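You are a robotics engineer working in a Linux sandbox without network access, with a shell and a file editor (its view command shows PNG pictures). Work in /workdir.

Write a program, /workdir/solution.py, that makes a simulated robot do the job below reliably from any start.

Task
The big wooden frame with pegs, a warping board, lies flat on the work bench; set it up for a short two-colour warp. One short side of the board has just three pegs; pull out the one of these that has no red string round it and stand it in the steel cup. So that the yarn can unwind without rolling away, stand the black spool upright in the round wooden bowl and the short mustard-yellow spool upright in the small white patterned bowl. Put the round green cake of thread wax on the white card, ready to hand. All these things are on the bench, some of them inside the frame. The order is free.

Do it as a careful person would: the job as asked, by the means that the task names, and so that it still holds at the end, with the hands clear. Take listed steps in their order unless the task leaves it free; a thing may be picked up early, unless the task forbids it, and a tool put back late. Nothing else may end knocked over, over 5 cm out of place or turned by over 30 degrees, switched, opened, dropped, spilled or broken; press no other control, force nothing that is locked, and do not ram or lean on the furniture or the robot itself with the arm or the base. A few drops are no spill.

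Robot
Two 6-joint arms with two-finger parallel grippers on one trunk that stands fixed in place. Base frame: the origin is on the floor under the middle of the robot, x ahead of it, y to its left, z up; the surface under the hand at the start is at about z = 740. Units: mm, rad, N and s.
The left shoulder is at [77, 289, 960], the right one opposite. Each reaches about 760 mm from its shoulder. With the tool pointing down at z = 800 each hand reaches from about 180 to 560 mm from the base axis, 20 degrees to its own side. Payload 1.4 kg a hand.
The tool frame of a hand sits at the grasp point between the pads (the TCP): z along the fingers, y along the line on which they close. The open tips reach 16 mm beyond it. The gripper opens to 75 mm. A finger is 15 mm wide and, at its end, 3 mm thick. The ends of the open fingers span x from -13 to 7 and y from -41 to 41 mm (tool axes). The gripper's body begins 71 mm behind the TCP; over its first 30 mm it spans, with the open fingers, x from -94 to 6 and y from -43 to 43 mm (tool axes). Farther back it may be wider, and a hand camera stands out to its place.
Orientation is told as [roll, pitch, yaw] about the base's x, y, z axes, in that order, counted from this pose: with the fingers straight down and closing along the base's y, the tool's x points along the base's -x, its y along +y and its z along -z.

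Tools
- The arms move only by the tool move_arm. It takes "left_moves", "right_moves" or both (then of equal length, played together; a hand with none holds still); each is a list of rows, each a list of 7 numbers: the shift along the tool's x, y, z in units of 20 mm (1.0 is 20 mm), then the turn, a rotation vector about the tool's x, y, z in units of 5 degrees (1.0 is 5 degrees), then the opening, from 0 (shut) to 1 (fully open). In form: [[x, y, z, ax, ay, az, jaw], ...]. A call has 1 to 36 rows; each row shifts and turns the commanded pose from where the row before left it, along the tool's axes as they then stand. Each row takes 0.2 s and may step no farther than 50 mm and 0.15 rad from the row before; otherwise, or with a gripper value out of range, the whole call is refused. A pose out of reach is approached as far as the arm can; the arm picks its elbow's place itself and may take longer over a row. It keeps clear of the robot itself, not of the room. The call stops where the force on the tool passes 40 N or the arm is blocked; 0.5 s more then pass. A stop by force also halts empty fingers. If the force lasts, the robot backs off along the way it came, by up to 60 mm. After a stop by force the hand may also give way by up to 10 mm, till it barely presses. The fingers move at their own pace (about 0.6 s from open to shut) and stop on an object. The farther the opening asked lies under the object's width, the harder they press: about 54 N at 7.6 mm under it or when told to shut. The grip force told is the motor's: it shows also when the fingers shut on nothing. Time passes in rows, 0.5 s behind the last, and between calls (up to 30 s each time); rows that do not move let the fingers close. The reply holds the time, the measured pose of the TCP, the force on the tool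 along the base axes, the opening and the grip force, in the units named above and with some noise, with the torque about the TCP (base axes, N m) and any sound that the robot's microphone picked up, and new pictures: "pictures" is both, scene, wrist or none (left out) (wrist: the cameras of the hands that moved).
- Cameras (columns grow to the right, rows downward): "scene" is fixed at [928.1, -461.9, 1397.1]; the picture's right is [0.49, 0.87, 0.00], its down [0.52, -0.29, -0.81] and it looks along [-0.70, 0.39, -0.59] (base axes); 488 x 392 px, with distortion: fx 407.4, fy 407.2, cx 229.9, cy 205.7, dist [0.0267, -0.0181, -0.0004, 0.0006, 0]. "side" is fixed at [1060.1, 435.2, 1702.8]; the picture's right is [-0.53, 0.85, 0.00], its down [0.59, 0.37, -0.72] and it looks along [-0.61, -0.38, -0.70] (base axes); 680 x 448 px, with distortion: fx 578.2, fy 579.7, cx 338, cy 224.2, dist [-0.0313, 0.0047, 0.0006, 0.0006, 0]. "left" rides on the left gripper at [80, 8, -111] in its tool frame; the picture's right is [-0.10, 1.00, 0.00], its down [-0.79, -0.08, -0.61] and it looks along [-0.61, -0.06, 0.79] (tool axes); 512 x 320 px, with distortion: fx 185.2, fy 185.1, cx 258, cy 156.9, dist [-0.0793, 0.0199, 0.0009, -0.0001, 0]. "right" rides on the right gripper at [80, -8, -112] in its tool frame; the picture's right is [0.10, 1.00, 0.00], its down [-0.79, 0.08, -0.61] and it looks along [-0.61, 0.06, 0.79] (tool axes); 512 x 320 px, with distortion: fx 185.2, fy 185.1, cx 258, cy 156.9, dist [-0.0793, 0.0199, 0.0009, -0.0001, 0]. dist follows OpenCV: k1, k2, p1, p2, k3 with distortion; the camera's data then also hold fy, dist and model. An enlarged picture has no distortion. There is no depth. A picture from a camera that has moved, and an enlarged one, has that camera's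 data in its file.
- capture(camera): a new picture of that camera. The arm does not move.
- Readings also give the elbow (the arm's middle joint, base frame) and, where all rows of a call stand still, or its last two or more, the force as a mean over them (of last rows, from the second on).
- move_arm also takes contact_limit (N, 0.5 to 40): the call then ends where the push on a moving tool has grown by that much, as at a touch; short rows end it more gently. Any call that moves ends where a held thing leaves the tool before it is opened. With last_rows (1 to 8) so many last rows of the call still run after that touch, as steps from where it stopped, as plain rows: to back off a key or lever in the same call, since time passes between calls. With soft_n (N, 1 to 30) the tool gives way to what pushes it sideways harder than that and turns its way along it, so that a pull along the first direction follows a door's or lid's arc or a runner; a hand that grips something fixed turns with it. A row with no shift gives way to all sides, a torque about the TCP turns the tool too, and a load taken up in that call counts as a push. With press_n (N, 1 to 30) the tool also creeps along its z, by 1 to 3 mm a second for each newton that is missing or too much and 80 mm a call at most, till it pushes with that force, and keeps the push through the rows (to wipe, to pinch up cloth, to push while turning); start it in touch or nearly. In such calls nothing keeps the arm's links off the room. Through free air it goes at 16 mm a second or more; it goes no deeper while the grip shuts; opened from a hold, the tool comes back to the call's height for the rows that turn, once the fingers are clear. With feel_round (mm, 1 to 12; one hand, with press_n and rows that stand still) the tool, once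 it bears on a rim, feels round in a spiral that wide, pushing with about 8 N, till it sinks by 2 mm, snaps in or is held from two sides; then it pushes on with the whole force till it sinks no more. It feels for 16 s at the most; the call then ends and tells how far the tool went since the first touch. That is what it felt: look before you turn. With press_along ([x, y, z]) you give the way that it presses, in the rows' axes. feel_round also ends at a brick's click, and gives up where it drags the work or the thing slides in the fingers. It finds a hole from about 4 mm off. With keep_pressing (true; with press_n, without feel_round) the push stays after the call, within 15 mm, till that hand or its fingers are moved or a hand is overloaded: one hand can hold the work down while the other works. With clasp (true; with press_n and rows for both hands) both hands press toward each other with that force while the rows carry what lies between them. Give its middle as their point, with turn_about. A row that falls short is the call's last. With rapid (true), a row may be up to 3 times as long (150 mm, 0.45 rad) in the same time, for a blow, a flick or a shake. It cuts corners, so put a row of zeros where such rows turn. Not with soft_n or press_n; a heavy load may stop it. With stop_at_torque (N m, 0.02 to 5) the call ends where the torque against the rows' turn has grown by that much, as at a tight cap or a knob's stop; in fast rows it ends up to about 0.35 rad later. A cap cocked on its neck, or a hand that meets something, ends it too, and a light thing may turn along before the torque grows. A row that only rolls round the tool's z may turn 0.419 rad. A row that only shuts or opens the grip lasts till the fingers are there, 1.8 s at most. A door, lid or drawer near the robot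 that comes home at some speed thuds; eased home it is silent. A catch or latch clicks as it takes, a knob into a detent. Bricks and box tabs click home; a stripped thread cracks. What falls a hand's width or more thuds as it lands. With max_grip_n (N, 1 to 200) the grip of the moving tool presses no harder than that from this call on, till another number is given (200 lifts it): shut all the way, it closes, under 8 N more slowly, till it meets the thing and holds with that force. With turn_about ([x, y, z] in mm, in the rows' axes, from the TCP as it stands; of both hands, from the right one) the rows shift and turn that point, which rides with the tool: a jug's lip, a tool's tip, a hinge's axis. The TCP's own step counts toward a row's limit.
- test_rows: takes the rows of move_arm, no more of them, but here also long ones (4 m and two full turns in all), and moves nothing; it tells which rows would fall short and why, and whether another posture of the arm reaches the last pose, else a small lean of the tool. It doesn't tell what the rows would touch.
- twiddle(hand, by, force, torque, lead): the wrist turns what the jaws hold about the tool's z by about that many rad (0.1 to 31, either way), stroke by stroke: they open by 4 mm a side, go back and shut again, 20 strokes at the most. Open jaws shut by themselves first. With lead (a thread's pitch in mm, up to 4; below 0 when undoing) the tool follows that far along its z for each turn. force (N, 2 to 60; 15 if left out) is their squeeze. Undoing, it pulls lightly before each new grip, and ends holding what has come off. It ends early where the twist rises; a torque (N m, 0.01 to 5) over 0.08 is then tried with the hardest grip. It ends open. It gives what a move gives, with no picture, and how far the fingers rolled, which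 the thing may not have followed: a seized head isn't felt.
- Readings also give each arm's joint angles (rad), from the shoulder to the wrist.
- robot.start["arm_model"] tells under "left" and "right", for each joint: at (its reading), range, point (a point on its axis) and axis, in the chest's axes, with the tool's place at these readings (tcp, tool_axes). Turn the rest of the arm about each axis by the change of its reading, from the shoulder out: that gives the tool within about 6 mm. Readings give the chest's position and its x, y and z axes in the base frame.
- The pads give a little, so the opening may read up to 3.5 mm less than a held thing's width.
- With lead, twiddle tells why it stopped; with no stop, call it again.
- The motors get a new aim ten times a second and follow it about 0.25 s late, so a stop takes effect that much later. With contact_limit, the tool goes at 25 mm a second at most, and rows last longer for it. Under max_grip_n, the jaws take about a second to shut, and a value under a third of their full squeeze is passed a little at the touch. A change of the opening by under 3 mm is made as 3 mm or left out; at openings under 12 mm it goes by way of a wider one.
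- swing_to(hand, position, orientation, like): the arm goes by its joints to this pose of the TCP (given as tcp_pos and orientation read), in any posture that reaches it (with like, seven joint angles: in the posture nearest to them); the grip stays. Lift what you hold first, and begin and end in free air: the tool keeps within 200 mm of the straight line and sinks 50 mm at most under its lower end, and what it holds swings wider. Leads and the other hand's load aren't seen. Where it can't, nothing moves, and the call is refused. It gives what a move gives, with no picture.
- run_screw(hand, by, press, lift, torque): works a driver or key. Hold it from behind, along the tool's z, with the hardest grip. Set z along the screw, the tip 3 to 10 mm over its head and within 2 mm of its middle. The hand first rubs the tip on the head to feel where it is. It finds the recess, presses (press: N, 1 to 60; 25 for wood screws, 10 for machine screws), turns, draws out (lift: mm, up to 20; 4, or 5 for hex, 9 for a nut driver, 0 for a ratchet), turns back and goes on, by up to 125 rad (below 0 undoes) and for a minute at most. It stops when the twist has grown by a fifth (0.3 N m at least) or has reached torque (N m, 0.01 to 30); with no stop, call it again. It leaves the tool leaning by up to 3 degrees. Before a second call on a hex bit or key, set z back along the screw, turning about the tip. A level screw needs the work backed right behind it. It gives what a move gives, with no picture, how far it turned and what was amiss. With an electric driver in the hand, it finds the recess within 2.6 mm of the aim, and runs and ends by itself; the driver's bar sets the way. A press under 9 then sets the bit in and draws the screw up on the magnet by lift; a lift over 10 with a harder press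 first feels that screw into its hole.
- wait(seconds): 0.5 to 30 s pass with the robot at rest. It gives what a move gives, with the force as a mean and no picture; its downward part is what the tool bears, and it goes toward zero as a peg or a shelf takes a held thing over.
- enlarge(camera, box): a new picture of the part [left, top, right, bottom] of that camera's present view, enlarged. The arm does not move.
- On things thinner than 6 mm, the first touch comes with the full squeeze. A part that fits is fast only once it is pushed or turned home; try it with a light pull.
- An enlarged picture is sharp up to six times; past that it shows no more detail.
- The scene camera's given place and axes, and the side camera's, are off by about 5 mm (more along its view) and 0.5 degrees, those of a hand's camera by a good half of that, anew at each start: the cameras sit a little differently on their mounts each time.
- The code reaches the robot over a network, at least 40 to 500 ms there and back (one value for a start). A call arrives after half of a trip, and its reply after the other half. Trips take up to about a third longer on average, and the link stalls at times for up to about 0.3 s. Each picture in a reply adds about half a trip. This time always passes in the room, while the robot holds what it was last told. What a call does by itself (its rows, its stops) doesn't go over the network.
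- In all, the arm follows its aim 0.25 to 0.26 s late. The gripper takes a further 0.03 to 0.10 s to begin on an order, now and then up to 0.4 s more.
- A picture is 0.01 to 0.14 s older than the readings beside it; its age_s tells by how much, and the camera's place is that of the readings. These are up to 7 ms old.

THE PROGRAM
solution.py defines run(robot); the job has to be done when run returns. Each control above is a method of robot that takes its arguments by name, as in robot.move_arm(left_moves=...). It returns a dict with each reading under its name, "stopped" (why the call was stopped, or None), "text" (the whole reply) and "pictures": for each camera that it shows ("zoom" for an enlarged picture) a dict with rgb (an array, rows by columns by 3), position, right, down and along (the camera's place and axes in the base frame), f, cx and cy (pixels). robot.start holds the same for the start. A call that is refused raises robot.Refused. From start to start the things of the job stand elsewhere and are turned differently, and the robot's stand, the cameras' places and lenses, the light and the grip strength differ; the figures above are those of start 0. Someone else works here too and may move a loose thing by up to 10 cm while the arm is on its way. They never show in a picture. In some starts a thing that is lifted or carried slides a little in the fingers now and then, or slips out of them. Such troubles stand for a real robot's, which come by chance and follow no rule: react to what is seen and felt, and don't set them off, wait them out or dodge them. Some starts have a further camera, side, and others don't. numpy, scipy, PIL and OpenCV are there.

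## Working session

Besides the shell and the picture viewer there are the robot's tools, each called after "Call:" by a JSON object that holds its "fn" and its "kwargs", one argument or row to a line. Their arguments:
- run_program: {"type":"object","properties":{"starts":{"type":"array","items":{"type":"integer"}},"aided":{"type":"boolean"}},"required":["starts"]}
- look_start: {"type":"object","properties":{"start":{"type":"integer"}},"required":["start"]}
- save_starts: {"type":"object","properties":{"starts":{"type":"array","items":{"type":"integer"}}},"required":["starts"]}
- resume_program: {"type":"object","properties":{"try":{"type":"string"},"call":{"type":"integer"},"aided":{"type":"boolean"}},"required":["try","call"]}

Start 0 reads:
time_s: 0.0
left_tcp_pos: [313.6, 112.9, 979.5]
left_orientation: [-0.01, -0.004, -0.003]
left_force: [0.2, -0.3, -0.4]
left_moment: [-0.03, -0.03, 0.0]
left_width: 75.0
left_finger_force: 0.1
left_joint angles: [0.557, 0.297, 0.0, 1.485, 1.351, 1.564, 0.553]
left_elbow: [141.9, 248.9, 1212.0]
right_tcp_pos: [252.7, -476.4, 976.9]
right_orientation: [-0.012, 0.002, -0.005]
right_force: [0.3, 0.0, 0.8]
right_moment: [0.01, 0.04, -0.03]
right_width: 75.0
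right_finger_force: 0.1
right_joint angles: [-0.635, 0.084, 0.0, 1.751, 1.302, 1.581, -0.63]
right_elbow: [94.0, -325.0, 1223.1]
chest position: [0.1, -0.2, 959.9]
chest axes: [[1.0, -0.0002, 0.0], [0.0002, 1.0, 0.0], [0.0, 0.0, 1.0]]
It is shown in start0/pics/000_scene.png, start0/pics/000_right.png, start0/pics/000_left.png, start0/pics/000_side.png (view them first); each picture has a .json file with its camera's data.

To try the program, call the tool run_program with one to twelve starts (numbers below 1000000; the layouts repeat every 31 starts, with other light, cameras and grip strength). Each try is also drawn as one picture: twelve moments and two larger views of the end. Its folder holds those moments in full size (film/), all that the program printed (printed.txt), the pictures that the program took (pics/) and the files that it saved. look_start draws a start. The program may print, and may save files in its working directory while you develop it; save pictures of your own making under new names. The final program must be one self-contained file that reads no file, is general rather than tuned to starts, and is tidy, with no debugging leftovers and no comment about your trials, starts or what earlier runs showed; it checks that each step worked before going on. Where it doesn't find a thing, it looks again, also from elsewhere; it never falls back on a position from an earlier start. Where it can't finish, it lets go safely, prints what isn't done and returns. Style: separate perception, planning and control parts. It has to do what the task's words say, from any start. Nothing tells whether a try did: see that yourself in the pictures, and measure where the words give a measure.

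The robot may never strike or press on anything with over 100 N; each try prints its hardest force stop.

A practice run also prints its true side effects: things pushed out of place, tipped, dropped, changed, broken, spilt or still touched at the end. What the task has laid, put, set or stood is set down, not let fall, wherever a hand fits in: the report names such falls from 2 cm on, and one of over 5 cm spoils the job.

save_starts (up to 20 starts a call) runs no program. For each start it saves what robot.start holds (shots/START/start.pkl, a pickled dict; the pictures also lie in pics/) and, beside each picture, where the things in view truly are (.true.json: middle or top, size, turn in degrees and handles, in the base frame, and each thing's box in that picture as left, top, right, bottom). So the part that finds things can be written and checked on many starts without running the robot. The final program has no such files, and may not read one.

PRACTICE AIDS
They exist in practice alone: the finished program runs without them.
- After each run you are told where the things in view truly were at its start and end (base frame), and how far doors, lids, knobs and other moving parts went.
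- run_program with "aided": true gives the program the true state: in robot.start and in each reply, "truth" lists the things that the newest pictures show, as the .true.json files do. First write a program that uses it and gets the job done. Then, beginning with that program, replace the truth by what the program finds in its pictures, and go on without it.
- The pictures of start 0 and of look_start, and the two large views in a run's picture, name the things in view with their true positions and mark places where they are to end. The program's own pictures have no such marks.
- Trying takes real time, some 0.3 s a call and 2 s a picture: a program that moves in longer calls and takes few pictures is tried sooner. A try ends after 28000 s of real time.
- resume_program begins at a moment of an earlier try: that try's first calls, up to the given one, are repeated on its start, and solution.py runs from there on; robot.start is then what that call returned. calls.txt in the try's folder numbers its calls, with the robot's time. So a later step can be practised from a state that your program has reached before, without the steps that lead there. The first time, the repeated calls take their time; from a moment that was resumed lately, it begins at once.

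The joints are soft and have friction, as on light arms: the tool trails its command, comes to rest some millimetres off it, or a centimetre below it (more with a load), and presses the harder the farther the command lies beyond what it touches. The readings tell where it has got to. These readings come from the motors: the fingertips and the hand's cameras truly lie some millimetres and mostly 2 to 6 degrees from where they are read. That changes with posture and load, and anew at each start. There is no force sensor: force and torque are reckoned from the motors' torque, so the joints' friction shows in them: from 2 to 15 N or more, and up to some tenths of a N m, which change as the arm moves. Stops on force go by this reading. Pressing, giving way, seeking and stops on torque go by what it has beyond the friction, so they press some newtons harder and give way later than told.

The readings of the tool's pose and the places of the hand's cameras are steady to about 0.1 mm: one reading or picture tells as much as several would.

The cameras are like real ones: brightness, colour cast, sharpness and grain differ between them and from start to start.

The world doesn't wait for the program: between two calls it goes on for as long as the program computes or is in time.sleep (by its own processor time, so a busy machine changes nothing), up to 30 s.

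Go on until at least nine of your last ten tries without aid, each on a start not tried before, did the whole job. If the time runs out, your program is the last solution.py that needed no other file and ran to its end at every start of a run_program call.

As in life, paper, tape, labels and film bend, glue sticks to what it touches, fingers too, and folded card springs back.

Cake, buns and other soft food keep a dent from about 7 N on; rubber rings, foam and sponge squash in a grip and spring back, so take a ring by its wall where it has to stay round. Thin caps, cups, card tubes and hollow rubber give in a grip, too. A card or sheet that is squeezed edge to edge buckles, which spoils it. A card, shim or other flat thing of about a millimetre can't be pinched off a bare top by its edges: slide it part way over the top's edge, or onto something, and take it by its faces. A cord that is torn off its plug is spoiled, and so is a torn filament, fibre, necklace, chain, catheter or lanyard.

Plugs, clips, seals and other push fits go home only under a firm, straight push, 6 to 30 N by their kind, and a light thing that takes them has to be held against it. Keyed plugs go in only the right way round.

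```bash
cd /workdir; ls -laR . | head -50; nproc; free -g; python3 -c "import numpy, scipy, cv2, PIL; print(numpy.__version__, scipy.__version__, cv2.__version__, PIL.__version__)"; python3 --version; pip list 2>/dev/null
```

```text
.:
total 16
drwxr-xr-x  4 agent agent 4096 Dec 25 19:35 .
drwxr-xr-x 22 root  root  4096 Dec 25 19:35 ..
drwxr-xr-x  2 agent agent 4096 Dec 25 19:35 pics
drwxr-xr-x  3 agent agent 4096 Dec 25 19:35 start0

./pics:
total 8
drwxr-xr-x 2 agent agent 4096 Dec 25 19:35 .
drwxr-xr-x 4 agent agent 4096 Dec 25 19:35 ..

./start0:
total 12
drwxr-xr-x 3 agent agent 4096 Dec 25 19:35 .
drwxr-xr-x 4 agent agent 4096 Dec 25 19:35 ..
drwxr-xr-x 2 agent agent 4096 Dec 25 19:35 pics

./start0/pics:
total 1300
drwxr-xr-x 2 agent agent   4096 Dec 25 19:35 .
drwxr-xr-x 3 agent agent   4096 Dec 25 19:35 ..
-rw-r--r-- 1 agent agent    277 Jan  1  1970 000_left.json
-rw-r--r-- 1 agent agent 245726 Jan  1  1970 000_left.png
-rw-r--r-- 1 agent agent    276 Jan  1  1970 000_right.json
-rw-r--r-- 1 agent agent 242921 Jan  1  1970 000_right.png
-rw-r--r-- 1 agent agent    274 Jan  1  1970 000_scene.json
-rw-r--r-- 1 agent agent 315632 Jan  1  1970 000_scene.png
-rw-r--r-- 1 agent agent    274 Jan  1  1970 000_side.json
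-rw-r--r-- 1 agent agent 492278 Jan  1  1970 000_side.png
2
               total        used        free      shared  buff/cache   available
Mem:               3           0           3           0           0           3
Swap:              0           0           0
2.3.5 1.16.1 4.12.0 12.3.0
Python 3.13.15
```

View /workdir/start0/pics/000_scene.png

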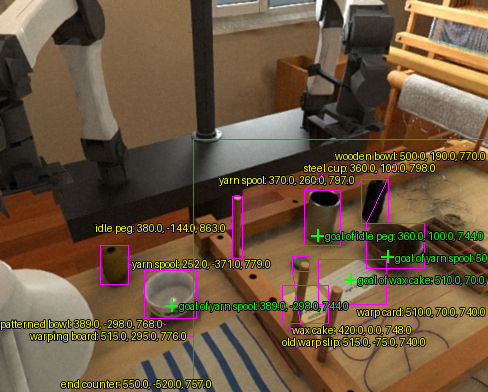

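View /workdir/start0/pics/000_side.png

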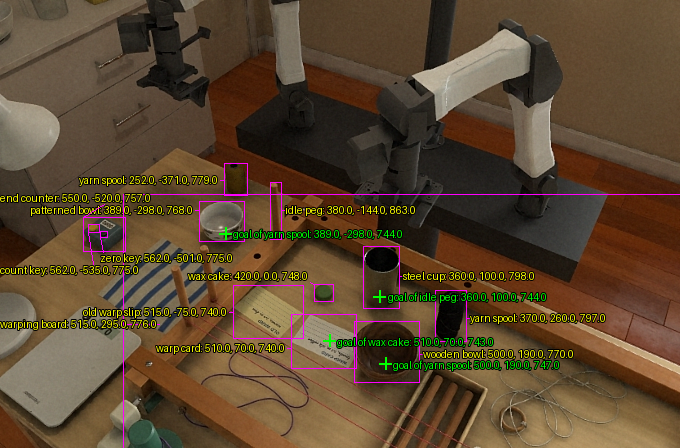

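View /workdir/start0/pics/000_left.png

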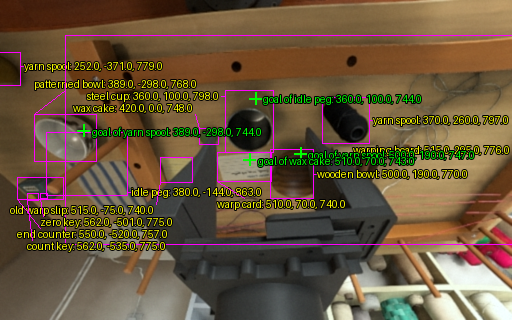

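View /workdir/start0/pics/000_right.png

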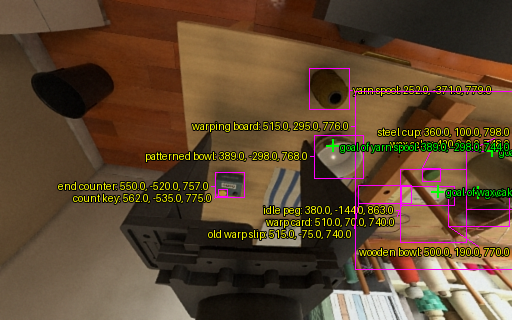

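Call:
{"fn": "save_starts", "kwargs": {
  "starts": [0,1,2,3,4,5,6,7,8,9,10,11,12,13,14,15]
}}

```text
shots/0: start.pkl, pics/000_scene.true.json, pics/000_right.true.json, pics/000_left.true.json, pics/000_side.true.json
shots/1: start.pkl, pics/000_scene.true.json, pics/000_right.true.json, pics/000_left.true.json, pics/000_side.true.json
shots/2: start.pkl, pics/000_scene.true.json, pics/000_right.true.json, pics/000_left.true.json, pics/000_side.true.json
shots/3: start.pkl, pics/000_scene.true.json, pics/000_right.true.json, pics/000_left.true.json, pics/000_side.true.json
shots/4: start.pkl, pics/000_scene.true.json, pics/000_right.true.json, pics/000_left.true.json, pics/000_side.true.json
shots/5: start.pkl, pics/000_scene.true.json, pics/000_right.true.json, pics/000_left.true.json, pics/000_side.true.json
shots/6: start.pkl, pics/000_scene.true.json, pics/000_right.true.json, pics/000_left.true.json, pics/000_side.true.json
shots/7: start.pkl, pics/000_scene.true.json, pics/000_right.true.json, pics/000_left.true.json, pics/000_side.true.json
shots/8: start.pkl, pics/000_scene.true.json, pics/000_right.true.json, pics/000_left.true.json, pics/000_side.true.json
shots/9: start.pkl, pics/000_scene.true.json, pics/000_right.true.json, pics/000_left.true.json, pics/000_side.true.json
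shots/10: start.pkl, pics/000_scene.true.json, pics/000_right.true.json, pics/000_left.true.json, pics/000_side.true.json
shots/11: start.pkl, pics/000_scene.true.json, pics/000_right.true.json, pics/000_left.true.json, pics/000_side.true.json
shots/12: start.pkl, pics/000_scene.true.json, pics/000_right.true.json, pics/000_left.true.json, pics/000_side.true.json
shots/13: start.pkl, pics/000_scene.true.json, pics/000_right.true.json, pics/000_left.true.json, pics/000_side.true.json
shots/14: start.pkl, pics/000_scene.true.json, pics/000_right.true.json, pics/000_left.true.json, pics/000_side.true.json
shots/15: start.pkl, pics/000_scene.true.json, pics/000_right.true.json, pics/000_left.true.json, pics/000_side.true.json
```

```bash
cd /workdir; cat start0/pics/*.json; ls -R shots | head -40
```

```text
{"position": [233.1, 123.1, 1090.7], "right": [0.1012, 0.9948, -0.0115], "down": [0.7846, -0.0727, 0.6157], "along": [0.6116, -0.0714, -0.7879], "f": 185.2, "cx": 258.0, "cy": 156.9, "fy": 185.1, "dist": [-0.0793, 0.0199, 0.0009, -0.0001, 0], "model": "radial", "age_s": 0.106}{"position": [172.8, -482.1, 1088.6], "right": [-0.092, 0.9957, -0.0121], "down": [0.7889, 0.0804, 0.6091], "along": [0.6075, 0.0466, -0.7929], "f": 185.2, "cx": 258.0, "cy": 156.9, "fy": 185.1, "dist": [-0.0793, 0.0199, 0.0009, -0.0001, 0], "model": "radial", "age_s": 0.098}{"position": [928.1, -461.9, 1397.1], "right": [0.4864, 0.8737, 0.0], "down": [0.5161, -0.2873, -0.8069], "along": [-0.705, 0.3925, -0.5907], "f": 407.4, "cx": 229.9, "cy": 205.7, "fy": 407.2, "dist": [0.0267, -0.0181, -0.0004, 0.0006, 0], "model": "radial", "age_s": 0.106}{"position": [1060.1, 435.2, 1702.8], "right": [-0.5323, 0.8466, 0.0], "down": [0.5895, 0.3706, -0.7177], "along": [-0.6076, -0.382, -0.6964], "f": 578.2, "cx":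 338.0, "cy": 224.2, "fy": 579.7, "dist": [-0.0313, 0.0047, 0.0006, 0.0006, 0], "model": "radial", "age_s": 0.107}shots:
0
1
10
11
12
13
14
15
2
3
4
5
6
7
8
9

shots/0:
pics
start.pkl

shots/0/pics:
000_left.json
000_left.png
000_left.true.json
000_right.json
000_right.png
000_right.true.json
000_scene.json
000_scene.png
000_scene.true.json
000_side.json
000_side.png
000_side.true.json

shots/1:
pics
start.pkl
```

Call:
{"fn": "save_starts", "kwargs": {
  "starts": [16,17,18,19,20,21,22,23,24,25,26,27,28,29,30]
}}

```text
shots/16: start.pkl, pics/000_scene.true.json, pics/000_right.true.json, pics/000_left.true.json, pics/000_side.true.json
shots/17: start.pkl, pics/000_scene.true.json, pics/000_right.true.json, pics/000_left.true.json, pics/000_side.true.json
shots/18: start.pkl, pics/000_scene.true.json, pics/000_right.true.json, pics/000_left.true.json, pics/000_side.true.json
shots/19: start.pkl, pics/000_scene.true.json, pics/000_right.true.json, pics/000_left.true.json, pics/000_side.true.json
shots/20: start.pkl, pics/000_scene.true.json, pics/000_right.true.json, pics/000_left.true.json, pics/000_side.true.json
shots/21: start.pkl, pics/000_scene.true.json, pics/000_right.true.json, pics/000_left.true.json, pics/000_side.true.json
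shots/22: start.pkl, pics/000_scene.true.json, pics/000_right.true.json, pics/000_left.true.json, pics/000_side.true.json
shots/23: start.pkl, pics/000_scene.true.json, pics/000_right.true.json, pics/000_left.true.json, pics/000_side.true.json
shots/24: start.pkl, pics/000_scene.true.json, pics/000_right.true.json, pics/000_left.true.json, pics/000_side.true.json
shots/25: start.pkl, pics/000_scene.true.json, pics/000_right.true.json, pics/000_left.true.json, pics/000_side.true.json
shots/26: start.pkl, pics/000_scene.true.json, pics/000_right.true.json, pics/000_left.true.json, pics/000_side.true.json
shots/27: start.pkl, pics/000_scene.true.json, pics/000_right.true.json, pics/000_left.true.json, pics/000_side.true.json
shots/28: start.pkl, pics/000_scene.true.json, pics/000_right.true.json, pics/000_left.true.json, pics/000_side.true.json
shots/29: start.pkl, pics/000_scene.true.json, pics/000_right.true.json, pics/000_left.true.json, pics/000_side.true.json
shots/30: start.pkl, pics/000_scene.true.json, pics/000_right.true.json, pics/000_left.true.json, pics/000_side.true.json
```

```bash
cd /workdir; cat shots/0/pics/000_scene.true.json; echo; python3 -c "
import pickle
d=pickle.load(open('shots/0/start.pkl','rb'))
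for k,v in d.items():
    if k=='pictures':
        for c,p in v.items(): print(c,{a:(b.shape if a=='rgb' else b) for a,b in p.items()})
    else: print(k,repr(v))
"
```

```text
{"time_s": 0.0, "things": [{"name": "idle peg", "centre": [380.0, -144.0, 863.0], "size": [15.0, 15.0, 176.0], "yaw": -90.0, "tilt": 2, "foot_top_z": [775.0, 951.0], "box": [232, 196, 242, 258]}, {"name": "steel cup", "top": [360.0, 100.0, 744.0], "size": [45.0, 45.0], "yaw": -90.0}, {"name": "yarn spool", "centre": [370.0, 260.0, 797.0], "size": [44.0, 44.0, 113.0], "yaw": -90.0, "tilt": 0, "foot_top_z": [740.0, 853.0], "box": [361, 179, 388, 223]}, {"name": "wooden bowl", "top": [500.0, 190.0, 747.0], "size": [50.0, 50.0], "yaw": -90.0}, {"name": "yarn spool", "centre": [252.0, -371.0, 779.0], "size": [48.0, 48.0, 77.0], "yaw": 102.0, "tilt": 0, "foot_top_z": [740.0, 817.0], "box": [100, 245, 128, 284]}, {"name": "patterned bowl", "top": [389.0, -298.0, 744.0], "size": [40.0, 40.0], "yaw": 145.0}, {"name": "wax cake", "centre": [420.0, 0.0, 748.0], "size": [39.0, 39.0, 16.0], "yaw": -90.0, "tilt": 0, "foot_top_z": [740.0, 756.0], "box": [292, 256, 309, 271]}, {"name": "warp card", "centre": [510.0, 70.0, 740.0], "size": [127.0, 76.0, 0.0], "yaw": -86.0, "tilt": 0, "foot_top_z": [740.0, 740.0], "box": [318, 259, 386, 304]}, {"name": "steel cup", "centre": [360.0, 100.0, 798.0], "size": [70.0, 68.0, 115.0], "yaw": -90.0, "tilt": 0, "foot_top_z": [740.0, 855.0], "box": [304, 190, 340, 245]}, {"name": "wooden bowl", "centre": [500.0, 190.0, 770.0], "size": [120.0, 117.0, 59.0], "yaw": -90.0, "tilt": 0, "foot_top_z": [740.0, 799.0], "box": [366, 223, 424, 268]}, {"name": "patterned bowl", "centre": [389.0, -298.0, 768.0], "size": [100.0, 98.0, 56.0], "yaw": 145.0, "tilt": 0, "foot_top_z": [740.0, 796.0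], "box": [144, 270, 196, 318]}, {"name": "warping board", "centre": [515.0, 295.0, 776.0], "size": [965.0, 580.0, 41.0], "yaw": -90.0, "tilt": 2, "foot_top_z": [740.0, 812.0], "box": [193, 139, 489, 414]}, {"name": "old warp slip", "centre": [515.0, -75.0, 740.0], "corners": [[558.0, -15.0, 740.0], [483.0, -9.0, 740.0], [472.0, -135.0, 740.0], [547.0, -142.0, 740.0]], "top_z": 741.0, "own_corners": [[483.0, -9.0, 740.0], [472.0, -135.0, 740.0], [547.0, -142.0, 740.0], [558.0, -15.0, 740.0]], "lies_open": 1.0, "box": [282, 285, 328, 323]}, {"name": "zero key", "centre": [562.0, -501.0, 775.0], "moves": "slides", "axis": [0.0, 0.0, -1.0], "now": -0.0, "shut_open": [0.0, 4.0]}, {"name": "end counter", "centre": [550.0, -520.0, 757.0], "size": [70.0, 60.0, 34.0], "yaw": -90.0, "tilt": 0, "foot_top_z": [740.0, 774.0], "box": [61, 399, 97, 413]}, {"name": "count key", "centre": [562.0, -535.0, 775.0], "moves": "slides", "axis": [0.0, 0.0, -1.0], "now": -0.0, "shut_open": [0.0, 4.0]}]}
stopped None
text 'time_s: 0.0\nleft_tcp_pos: [313.6, 112.9, 979.5]\nleft_orientation: [-0.01, -0.004, -0.003]\nleft_force: [0.2, -0.3, -0.4]\nleft_moment: [-0.03, -0.03, 0.0]\nleft_width: 75.0\nleft_finger_force: 0.1\nleft_joint angles: [0.557, 0.297, 0.0, 1.485, 1.351, 1.564, 0.553]\nleft_elbow: [141.9, 248.9, 1212.0]\nright_tcp_pos: [252.7, -476.4, 976.9]\nright_orientation: [-0.012, 0.002, -0.005]\nright_force: [0.3, 0.0, 0.8]\nright_moment: [0.01, 0.04, -0.03]\nright_width: 75.0\nright_finger_force: 0.1\nright_joint angles: [-0.635, 0.084, 0.0, 1.751, 1.302, 1.581, -0.63]\nright_elbow: [94.0, -325.0, 1223.1]\nchest position: [0.1, -0.2, 959.9]\nchest axes: [[1.0, -0.0002, 0.0], [0.0002, 1.0, 0.0], [0.0, 0.0, 1.0]]'
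time_s 0.0
left_tcp_pos [313.6, 112.9, 979.5]
left_orientation [-0.01, -0.004, -0.003]
left_force [0.2, -0.3, -0.4]
left_moment [-0.03, -0.03, 0.0]
left_width 75.0
left_finger_force 0.1
left_joint angles [0.557, 0.297, 0.0, 1.485, 1.351, 1.564, 0.553]
left_elbow [141.9, 248.9, 1212.0]
right_tcp_pos [252.7, -476.4, 976.9]
right_orientation [-0.012, 0.002, -0.005]
right_force [0.3, 0.0, 0.8]
right_moment [0.01, 0.04, -0.03]
right_width 75.0
right_finger_force 0.1
right_joint angles [-0.635, 0.084, 0.0, 1.751, 1.302, 1.581, -0.63]
right_elbow [94.0, -325.0, 1223.1]
chest position [0.1, -0.2, 959.9]
chest axes [[1.0, -0.0002, 0.0], [0.0002, 1.0, 0.0], [0.0, 0.0, 1.0]]
scene {'position': array([ 928.1, -461.9, 1397.1]), 'right': array([0.4864, 0.8737, 0.    ]), 'down': array([ 0.5161, -0.2873, -0.8069]), 'along': array([-0.705 ,  0.3925, -0.5907]), 'f': 407.4, 'cx': 229.9, 'cy': 205.7, 'fy': 407.2, 'dist': array([ 0.0267, -0.0181, -0.0004,  0.0006,  0.    ]), 'model': 'radial', 'age_s': 0.106, 'rgb': (392, 488, 3)}
right {'position': array([ 172.8, -482.1, 1088.6]), 'right': array([-0.092 ,  0.9957, -0.0121]), 'down': array([0.7889, 0.0804, 0.6091]), 'along': array([ 0.6075,  0.0466, -0.7929]), 'f': 185.2, 'cx': 258.0, 'cy': 156.9, 'fy': 185.1, 'dist': array([-0.0793,  0.0199,  0.0009, -0.0001,  0.    ]), 'model': 'radial', 'age_s': 0.098, 'rgb': (320, 512, 3)}
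left {'position': array([ 233.1,  123.1, 1090.7]), 'right': array([ 0.1012,  0.9948, -0.0115]), 'down': array([ 0.7846, -0.0727,  0.6157]), 'along': array([ 0.6116, -0.0714, -0.7879]), 'f': 185.2, 'cx': 258.0, 'cy': 156.9, 'fy': 185.1, 'dist': array([-0.0793,  0.0199,  0.0009, -0.0001,  0.    ]), 'model': 'radial', 'age_s': 0.106, 'rgb': (320, 512, 3)}
side {'position': array([1060.1,  435.2, 1702.8]), 'right': array([-0.5323,  0.8466,  0.    ]), 'down': array([ 0.5895,  0.3706, -0.7177]), 'along': array([-0.6076, -0.382 , -0.6964]), 'f': 578.2, 'cx': 338.0, 'cy': 224.2, 'fy': 579.7, 'dist': array([-0.0313,  0.0047,  0.0006,  0.0006,  0.    ]), 'model': 'radial', 'age_s': 0.107, 'rgb': (448, 680, 3)}
arm_model {'left': {'at': [0.55746, 0.29636, 0.0, 1.48493, 1.35123, 1.56312, 0.55379], 'range': [[-2.58309, 3.01942], [-1.53589, 2.05949], [0.0, 0.0], [0.03491, 3.05433], [-1.53589, 1.53589], [0.03491, 3.10669], [-2.05949, 2.05949]], 'point': [[60.0, 300.0, -40.9], [77.0, 289.4, 0.0], [77.0, 289.4, 0.0], [142.4, 248.6, 252.5], [356.3, 115.2, 260.0], [390.4, 94.0, 186.4], [357.0, 114.5, 150.7]], 'axis': [[0.0, 0.0, -1.0], [0.5291, 0.8486, 0.0], [0.0, 0.0, 0.0], [0.5291, 0.8486, 0.0], [0.5291, 0.8486, 0.0], [0.8485, -0.5291, 0.0092], [-0.0038, 0.0113, 0.9999]], 'slides': [False, False, False, False, False, False, False], 'tcp': [313.5, 113.2, 19.6], 'tool_axes': [[-1.0, 0.0037, -0.0038], [0.0038, 0.9999, -0.0113], [0.0038, -0.0113, -0.9999]]}, 'right': {'at': [-0.63443, 0.08325, 0.0, 1.75144, 1.30132, 1.58162, -0.62937], 'range': [[-2.58309, 3.01942], [-1.53589, 2.05949], [0.0, 0.0], [0.03491, 3.05433], [-1.53589, 1.53589], [0.03491, 3.10669], [-2.05949, 2.05949]], 'point': [[60.0, -300.0, -40.9], [76.1, -311.8, 0.0], [76.1, -311.8, 0.0], [93.8, -324.9, 263.1], [296.9, -474.3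, 257.1], [329.0, -498.0, 183.3], [297.2, -475.0, 147.8]], 'axis': [[0.0, 0.0, 1.0], [0.5927, 0.8054, 0.0], [0.0, 0.0, 0.0], [0.5927, 0.8054, 0.0], [0.5927, 0.8054, 0.0], [-0.8054, 0.5927, -0.0055], [-0.002, -0.012, -0.9999]], 'slides': [False, False, False, False, False, False, False], 'tcp': [252.9, -476.4, 16.9], 'tool_axes': [[-1.0, 0.0052, 0.0019], [0.0052, 0.9999, -0.012], [-0.002, -0.012, -0.9999]]}}
```

```bash
cd /workdir; mkdir -p dev viz; cat > dev/sheet.py <<'E'
import pickle,cv2,numpy as np,json,os
def load(s): return pickle.load(open(f'/workdir/shots/{s}/start.pkl','rb'))
for s in range(31):
    d=load(s)
    print(s,list(d['pictures']),d['left_tcp_pos'],d['right_tcp_pos'],d['chest position'],d['pictures']['scene']['position'],d['pictures']['scene']['f'],d['pictures']['scene']['rgb'].shape)
for k in range(0,31,12):
    ims=[cv2.resize(load(s)['pictures']['scene']['rgb'],(488,392)) for s in range(k,min(k+12,31))]
    while len(ims)<12: ims.append(ims[0]*0)
    im=np.vstack([np.hstack(ims[i:i+4]) for i in (0,4,8)])
    cv2.imwrite(f'/workdir/viz/scene{k}.png',im[...,::-1])
E
python3 dev/sheet.py
python3 - <<'E'
import json,glob
for s in range(31):
    T={}
    for f in glob.glob(f'/workdir/shots/{s}/pics/*.true.json'):
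        for t in json.load(open(f))['things']:
            if 'centre' in t and 'size' in t:
                n=t['name']
                if n=='yarn spool': n='black' if t['size'][2]>95 else 'must'
                T[n]=t
    print(s,' '.join(f"{n.split()[0][:5]}{'' if n not in('warping board',) else 'B'}({t['centre'][0]:.0f},{t['centre'][1]:.0f}{','+str(t['yaw']) if n in('warping board','warp card') else ''})" for n,t in sorted(T.items())))
E
```

```text
0 ['scene', 'right', 'left', 'side'] [313.6, 112.9, 979.5] [252.7, -476.4, 976.9] [0.1, -0.2, 959.9] [ 928.1 -461.9 1397.1] 407.4 (392, 488, 3)
1 ['scene', 'right', 'left', 'side'] [314.5, 108.6, 979.4] [257.7, -471.4, 976.5] [0.0, -0.0, 960.0] [ 444.8 -675.3 1537.8] 446.9 (392, 488, 3)
2 ['scene', 'right', 'left', 'side'] [301.4, 143.7, 978.7] [254.9, -472.8, 1009.1] [0.1, 0.1, 960.2] [1059.9 -367.5 1367.3] 413.8 (392, 488, 3)
3 ['scene', 'right', 'left', 'side'] [307.0, 126.9, 978.4] [255.3, -472.4, 980.5] [0.1, -0.1, 960.0] [ 697.3 -502.5 1596.6] 491.9 (392, 488, 3)
4 ['scene', 'right', 'left', 'side'] [256.5, 91.6, 1023.3] [255.7, -473.0, 976.8] [0.1, -0.1, 960.1] [ 762.2 -423.  1613.9] 485.9 (392, 488, 3)
5 ['scene', 'right', 'left', 'side'] [310.2, 122.5, 978.9] [256.4, -472.3, 977.0] [0.2, -0.2, 960.0] [ 597.3 -540.9 1582.5] 479.9 (392, 488, 3)
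6 ['scene', 'right', 'left', 'side'] [263.1, 76.6, 978.9] [233.7, -497.1, 977.4] [-0.2, -0.0, 960.1] [ 666.4  277.8 1609.7] 426.1 (392, 488, 3)
7 ['scene', 'right', 'left', 'side'] [257.5, 86.5, 1017.8] [257.3, -470.5, 976.9] [-0.1, 0.0, 960.1] [ 655.7 -628.6 1525.5] 475.3 (392, 488, 3)
8 ['scene', 'right', 'left', 'side'] [263.5, 68.0, 979.0] [341.4, -198.5, 982.4] [-0.0, 0.1, 960.0] [ 706.9 -474.3 1574.4] 453.2 (392, 488, 3)
9 ['scene', 'right', 'left', 'side'] [269.8, 48.3, 979.4] [236.4, -489.8, 976.8] [0.1, -0.0, 960.3] [ 539.1  342.5 1606.8] 449.5 (392, 488, 3)
10 ['scene', 'right', 'left', 'side'] [309.7, 127.8, 1001.4] [256.1, -473.1, 976.2] [0.1, 0.0, 960.0] [ 636.4 -687.  1434.7] 479.8 (392, 488, 3)
11 ['scene', 'right', 'left', 'side'] [263.0, 77.5, 978.8] [255.0, -474.0, 981.0] [0.1, -0.0, 959.9] [ 630.5 -598.6 1547.8] 470.5 (392, 488, 3)
12 ['scene', 'right', 'left', 'side'] [291.4, 162.2, 1026.0] [270.5, -455.3, 977.5] [0.1, -0.1, 960.0] [ 978.  -416.9 1432. ] 401.7 (392, 488, 3)
13 ['scene', 'right', 'left', 'side'] [299.6, 140.4, 978.3] [258.3, -468.9, 976.6] [0.0, 0.1, 960.1] [ 987.3  213.8 1507.7] 466.0 (392, 488, 3)
14 ['scene', 'right', 'left', 'side'] [258.8, 81.5, 1004.4] [362.4, -219.5, 978.8] [0.1, 0.1, 959.8] [ 802.6 -493.4 1478. ] 474.1 (392, 488, 3)
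15 ['scene', 'right', 'left', 'side'] [265.3, 68.4, 979.1] [309.0, -241.7, 978.3] [0.1, 0.0, 959.9] [1122.7 -195.5 1396.3] 467.5 (392, 488, 3)
16 ['scene', 'right', 'left', 'side'] [270.2, 43.8, 1002.0] [340.4, -261.7, 978.6] [0.0, -0.0, 960.1] [1147.  -638.  1662.2] 550.1 (392, 488, 3)
17 ['scene', 'right', 'left', 'side'] [315.0, 108.0, 979.7] [238.6, -488.2, 977.9] [0.0, 0.0, 960.0] [ 800.3 -548.6 1519.7] 478.4 (392, 488, 3)
18 ['scene', 'right', 'left', 'side'] [306.0, 130.1, 979.4] [256.7, -470.7, 976.9] [-0.1, 0.0, 959.9] [ 876.8 -667.3 1841.1] 550.1 (392, 488, 3)
19 ['scene', 'right', 'left', 'side'] [283.5, 176.6, 1001.5] [273.8, -442.6, 973.9] [0.1, 0.1, 959.8] [ 995.9 -413.1 1844. ] 550.1 (392, 488, 3)
20 ['scene', 'right', 'left', 'side'] [318.2, 104.1, 979.3] [234.7, -492.5, 1017.0] [0.0, 0.1, 959.9] [ 715.6 -575.  1576.9] 457.8 (392, 488, 3)
21 ['scene', 'right', 'left', 'side'] [312.0, 122.8, 978.7] [260.6, -469.5, 976.6] [-0.1, 0.1, 960.0] [ 948.5 -381.5 1480.1] 500.8 (392, 488, 3)
22 ['scene', 'right', 'left', 'side'] [262.1, 79.2, 978.7] [256.1, -471.2, 976.5] [0.1, 0.1, 960.0] [ 665.9 -725.4 1469.2] 501.9 (392, 488, 3)
23 ['scene', 'right', 'left', 'side'] [261.3, 75.1, 1004.0] [260.3, -208.5, 1034.4] [-0.1, 0.1, 960.0] [ 511.9 -564.  1615.9] 420.7 (392, 488, 3)
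24 ['scene', 'right', 'left', 'side'] [298.4, 147.8, 978.5] [254.1, -469.1, 1025.1] [0.0, 0.1, 960.1] [1112.1 -168.4 1472.2] 449.2 (392, 488, 3)
25 ['scene', 'right', 'left', 'side'] [299.7, 143.6, 978.9] [303.2, -138.5, 1018.3] [-0.0, -0.0, 960.1] [ 737.  -554.6 1458.4] 444.1 (392, 488, 3)
26 ['scene', 'right', 'left', 'side'] [309.3, 125.2, 978.8] [257.5, -471.5, 977.0] [-0.0, -0.1, 960.1] [1082.  -314.7 1342. ] 420.9 (392, 488, 3)
27 ['scene', 'right', 'left', 'side'] [263.4, 77.0, 1016.9] [255.5, -473.0, 1019.6] [0.0, 0.1, 960.0] [ 905.4 -506.2 1471.4] 408.3 (392, 488, 3)
28 ['scene', 'right', 'left', 'side'] [311.2, 123.2, 978.5] [255.7, -472.8, 976.5] [0.2, 0.1, 959.9] [1085.6 -280.2 1364.6] 422.9 (392, 488, 3)
29 ['scene', 'right', 'left', 'side'] [307.1, 132.9, 978.9] [256.0, -470.2, 978.9] [-0.1, 0.2, 959.8] [ 685.2 -504.  1583.3] 453.4 (392, 488, 3)
30 ['scene', 'right', 'left', 'side'] [301.7, 145.1, 978.7] [275.8, -445.4, 976.2] [-0.1, -0.0, 960.2] [ 987.8 -330.  1459.3] 550.1 (392, 488, 3)
0 black(370,260) end(550,-520) idle(380,-144) must(252,-371) patte(389,-298) steel(360,100) warp(510,70,-86.0) warpiB(515,295,-90.0) wax(420,0) woode(500,190)
1 black(420,260) end(600,-520) idle(430,-144) must(358,-245) patte(372,-353) steel(410,100) warp(560,70,-86.0) warpiB(565,295,-90.0) wax(470,0) woode(550,190)
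2 black(420,260) idle(430,-144) must(283,-323) patte(461,-311) spare(615,323) steel(410,100) warp(560,70,-86.0) warpiB(565,295,-90.0) wax(470,0) woode(550,190)
3 black(420,260) end(600,-520) idle(430,-144) must(318,-292) patte(425,-344) steel(410,100) warp(560,70,-86.0) warpiB(565,295,-90.0) wax(470,0) woode(550,190)
4 black(420,260) end(600,-520) idle(430,-144) must(319,-303) patte(428,-340) steel(410,100) warp(560,70,-86.0) warpiB(565,295,-90.0) wax(470,0) woode(550,190)
5 black(370,260) end(550,-520) idle(380,-144) must(230,-265) patte(380,-332) steel(360,100) warp(510,70,-86.0) warpiB(515,295,-90.0) wax(420,0) woode(500,190)
6 black(420,210) end(600,-570) idle(430,-194) must(317,-373) patte(421,-403) steel(410,50) warp(560,20,-86.0) warpiB(565,245,-90.0) wax(470,-50) woode(550,140)
7 black(420,260) end(600,-520) idle(430,-144) must(277,-238) patte(409,-365) steel(410,100) warp(560,70,-86.0) warpiB(565,295,-90.0) wax(470,0) woode(550,190)
8 black(420,260) end(637,-145) idle(430,-144) must(301,-346) patte(455,-356) penci(600,-165) steel(410,100) turni(706,-145) warp(560,70,-86.0) wax(470,0) woode(550,190)
9 black(420,210) end(600,-570) idle(430,-194) must(352,-370) patte(457,-331) steel(410,50) warp(560,20,-86.0) warpiB(565,245,-90.0) wax(470,-50) woode(550,140)
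10 black(370,260) end(550,-520) idle(380,-144) must(272,-310) patte(395,-310) spare(565,293) steel(360,100) warp(510,70,-86.0) warpiB(515,295,-90.0) wax(420,0) woode(500,190)
11 black(420,260) end(600,-520) idle(430,-144) must(367,-380) patte(360,-265) steel(410,100) warp(560,70,-86.0) warpiB(565,295,-90.0) wax(470,0) woode(550,190)
12 black(420,310) end(600,-470) idle(430,-94) must(326,-310) patte(443,-302) steel(410,150) warp(560,120,-86.0) warpiB(565,345,-90.0) wax(470,50) woode(550,240)
13 black(470,260) idle(480,-144) must(460,-238) patte(514,-341) steel(460,100) warp(610,70,-86.0) warpiB(615,295,-90.0) wax(520,0) woode(600,190)
14 black(420,210) end(637,-195) idle(430,-194) must(304,-397) patte(432,-326) penci(600,-215) steel(410,50) turni(706,-195) warp(560,20,-86.0) wax(470,-50)
15 black(470,210) end(687,-195) idle(480,-194) must(324,-408) patte(477,-416) penci(650,-215) steel(460,50) warp(610,20,-86.0) warpiB(615,245,-90.0) wax(520,-50) woode(600,140)
16 black(420,210) end(637,-195) idle(430,-194) must(338,-403) patte(429,-419) penci(600,-215) steel(410,50) warp(560,20,-86.0) wax(470,-50) woode(550,140)
17 black(420,210) idle(430,-194) must(328,-330) patte(451,-341) peg(615,275) spare(615,273) start(528,387) steel(410,50) warp(560,20,-86.0) warpiB(565,245,-90.0) wax(470,-50) woode(550,140)
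18 black(420,260) end(600,-520) idle(430,-144) must(272,-280) patte(387,-320) steel(410,100) warp(560,70,-86.0) warpiB(565,295,-90.0) wax(470,0) woode(550,190)
19 black(370,310) end(550,-470) idle(380,-94) must(298,-292) patte(400,-200) steel(360,150) warp(510,120,-86.0) warpiB(515,345,-90.0) wax(420,50) woode(500,240)
20 black(420,210) idle(430,-194) must(279,-317) patte(403,-410) peg(615,275) spare(615,273) steel(410,50) warp(560,20,-86.0) warpiB(565,245,-90.0) wax(470,-50) woode(550,140)
21 black(420,260) end(600,-520) idle(430,-144) must(279,-238) patte(410,-314) steel(410,100) warp(560,70,-86.0) warpiB(565,295,-90.0) wax(470,0) woode(550,190)
22 black(470,260) idle(480,-144) must(357,-355) patte(471,-267) steel(460,100) warp(610,70,-86.0) wax(520,0) woode(600,190)
23 black(370,210) end(587,-195) idle(380,-194) must(230,-347) patte(397,-425) penci(550,-215) spare(565,243) steel(360,50) warp(510,20,-86.0) warpiB(515,245,-90.0) wax(420,-50) woode(500,140)
24 black(470,260) idle(480,-144) must(340,-341) patte(500,-294) steel(460,100) warp(610,70,-86.0) warpiB(615,295,-90.0) wax(520,0) woode(600,190)
25 black(470,310) end(687,-95) idle(480,-94) must(354,-230) patte(495,-287) penci(650,-115) steel(460,150) warp(610,120,-86.0) warpiB(615,345,-90.0) wax(520,50) woode(600,240)
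26 black(420,260) end(600,-520) idle(430,-144) must(360,-354) patte(450,-250) steel(410,100) warp(560,70,-86.0) warpiB(565,295,-90.0) wax(470,0) woode(550,190)
27 black(420,260) end(600,-520) idle(430,-144) must(334,-346) patte(438,-285) steel(410,100) warp(560,70,-86.0) warpiB(565,295,-90.0) wax(470,0) woode(550,190)
28 black(420,260) end(600,-520) idle(430,-144) must(301,-353) patte(431,-277) steel(410,100) warp(560,70,-86.0) warpiB(565,295,-90.0) wax(470,0) woode(550,190)
29 black(420,260) end(600,-520) idle(430,-144) must(351,-258) patte(370,-351) steel(410,100) warp(560,70,-86.0) warpiB(565,295,-90.0) wax(470,0) woode(550,190)
30 black(420,310) end(600,-470) idle(430,-94) must(332,-251) patte(445,-202) steel(410,150) warp(560,120,-86.0) warpiB(565,345,-90.0) wax(470,50) woode(550,240)
```

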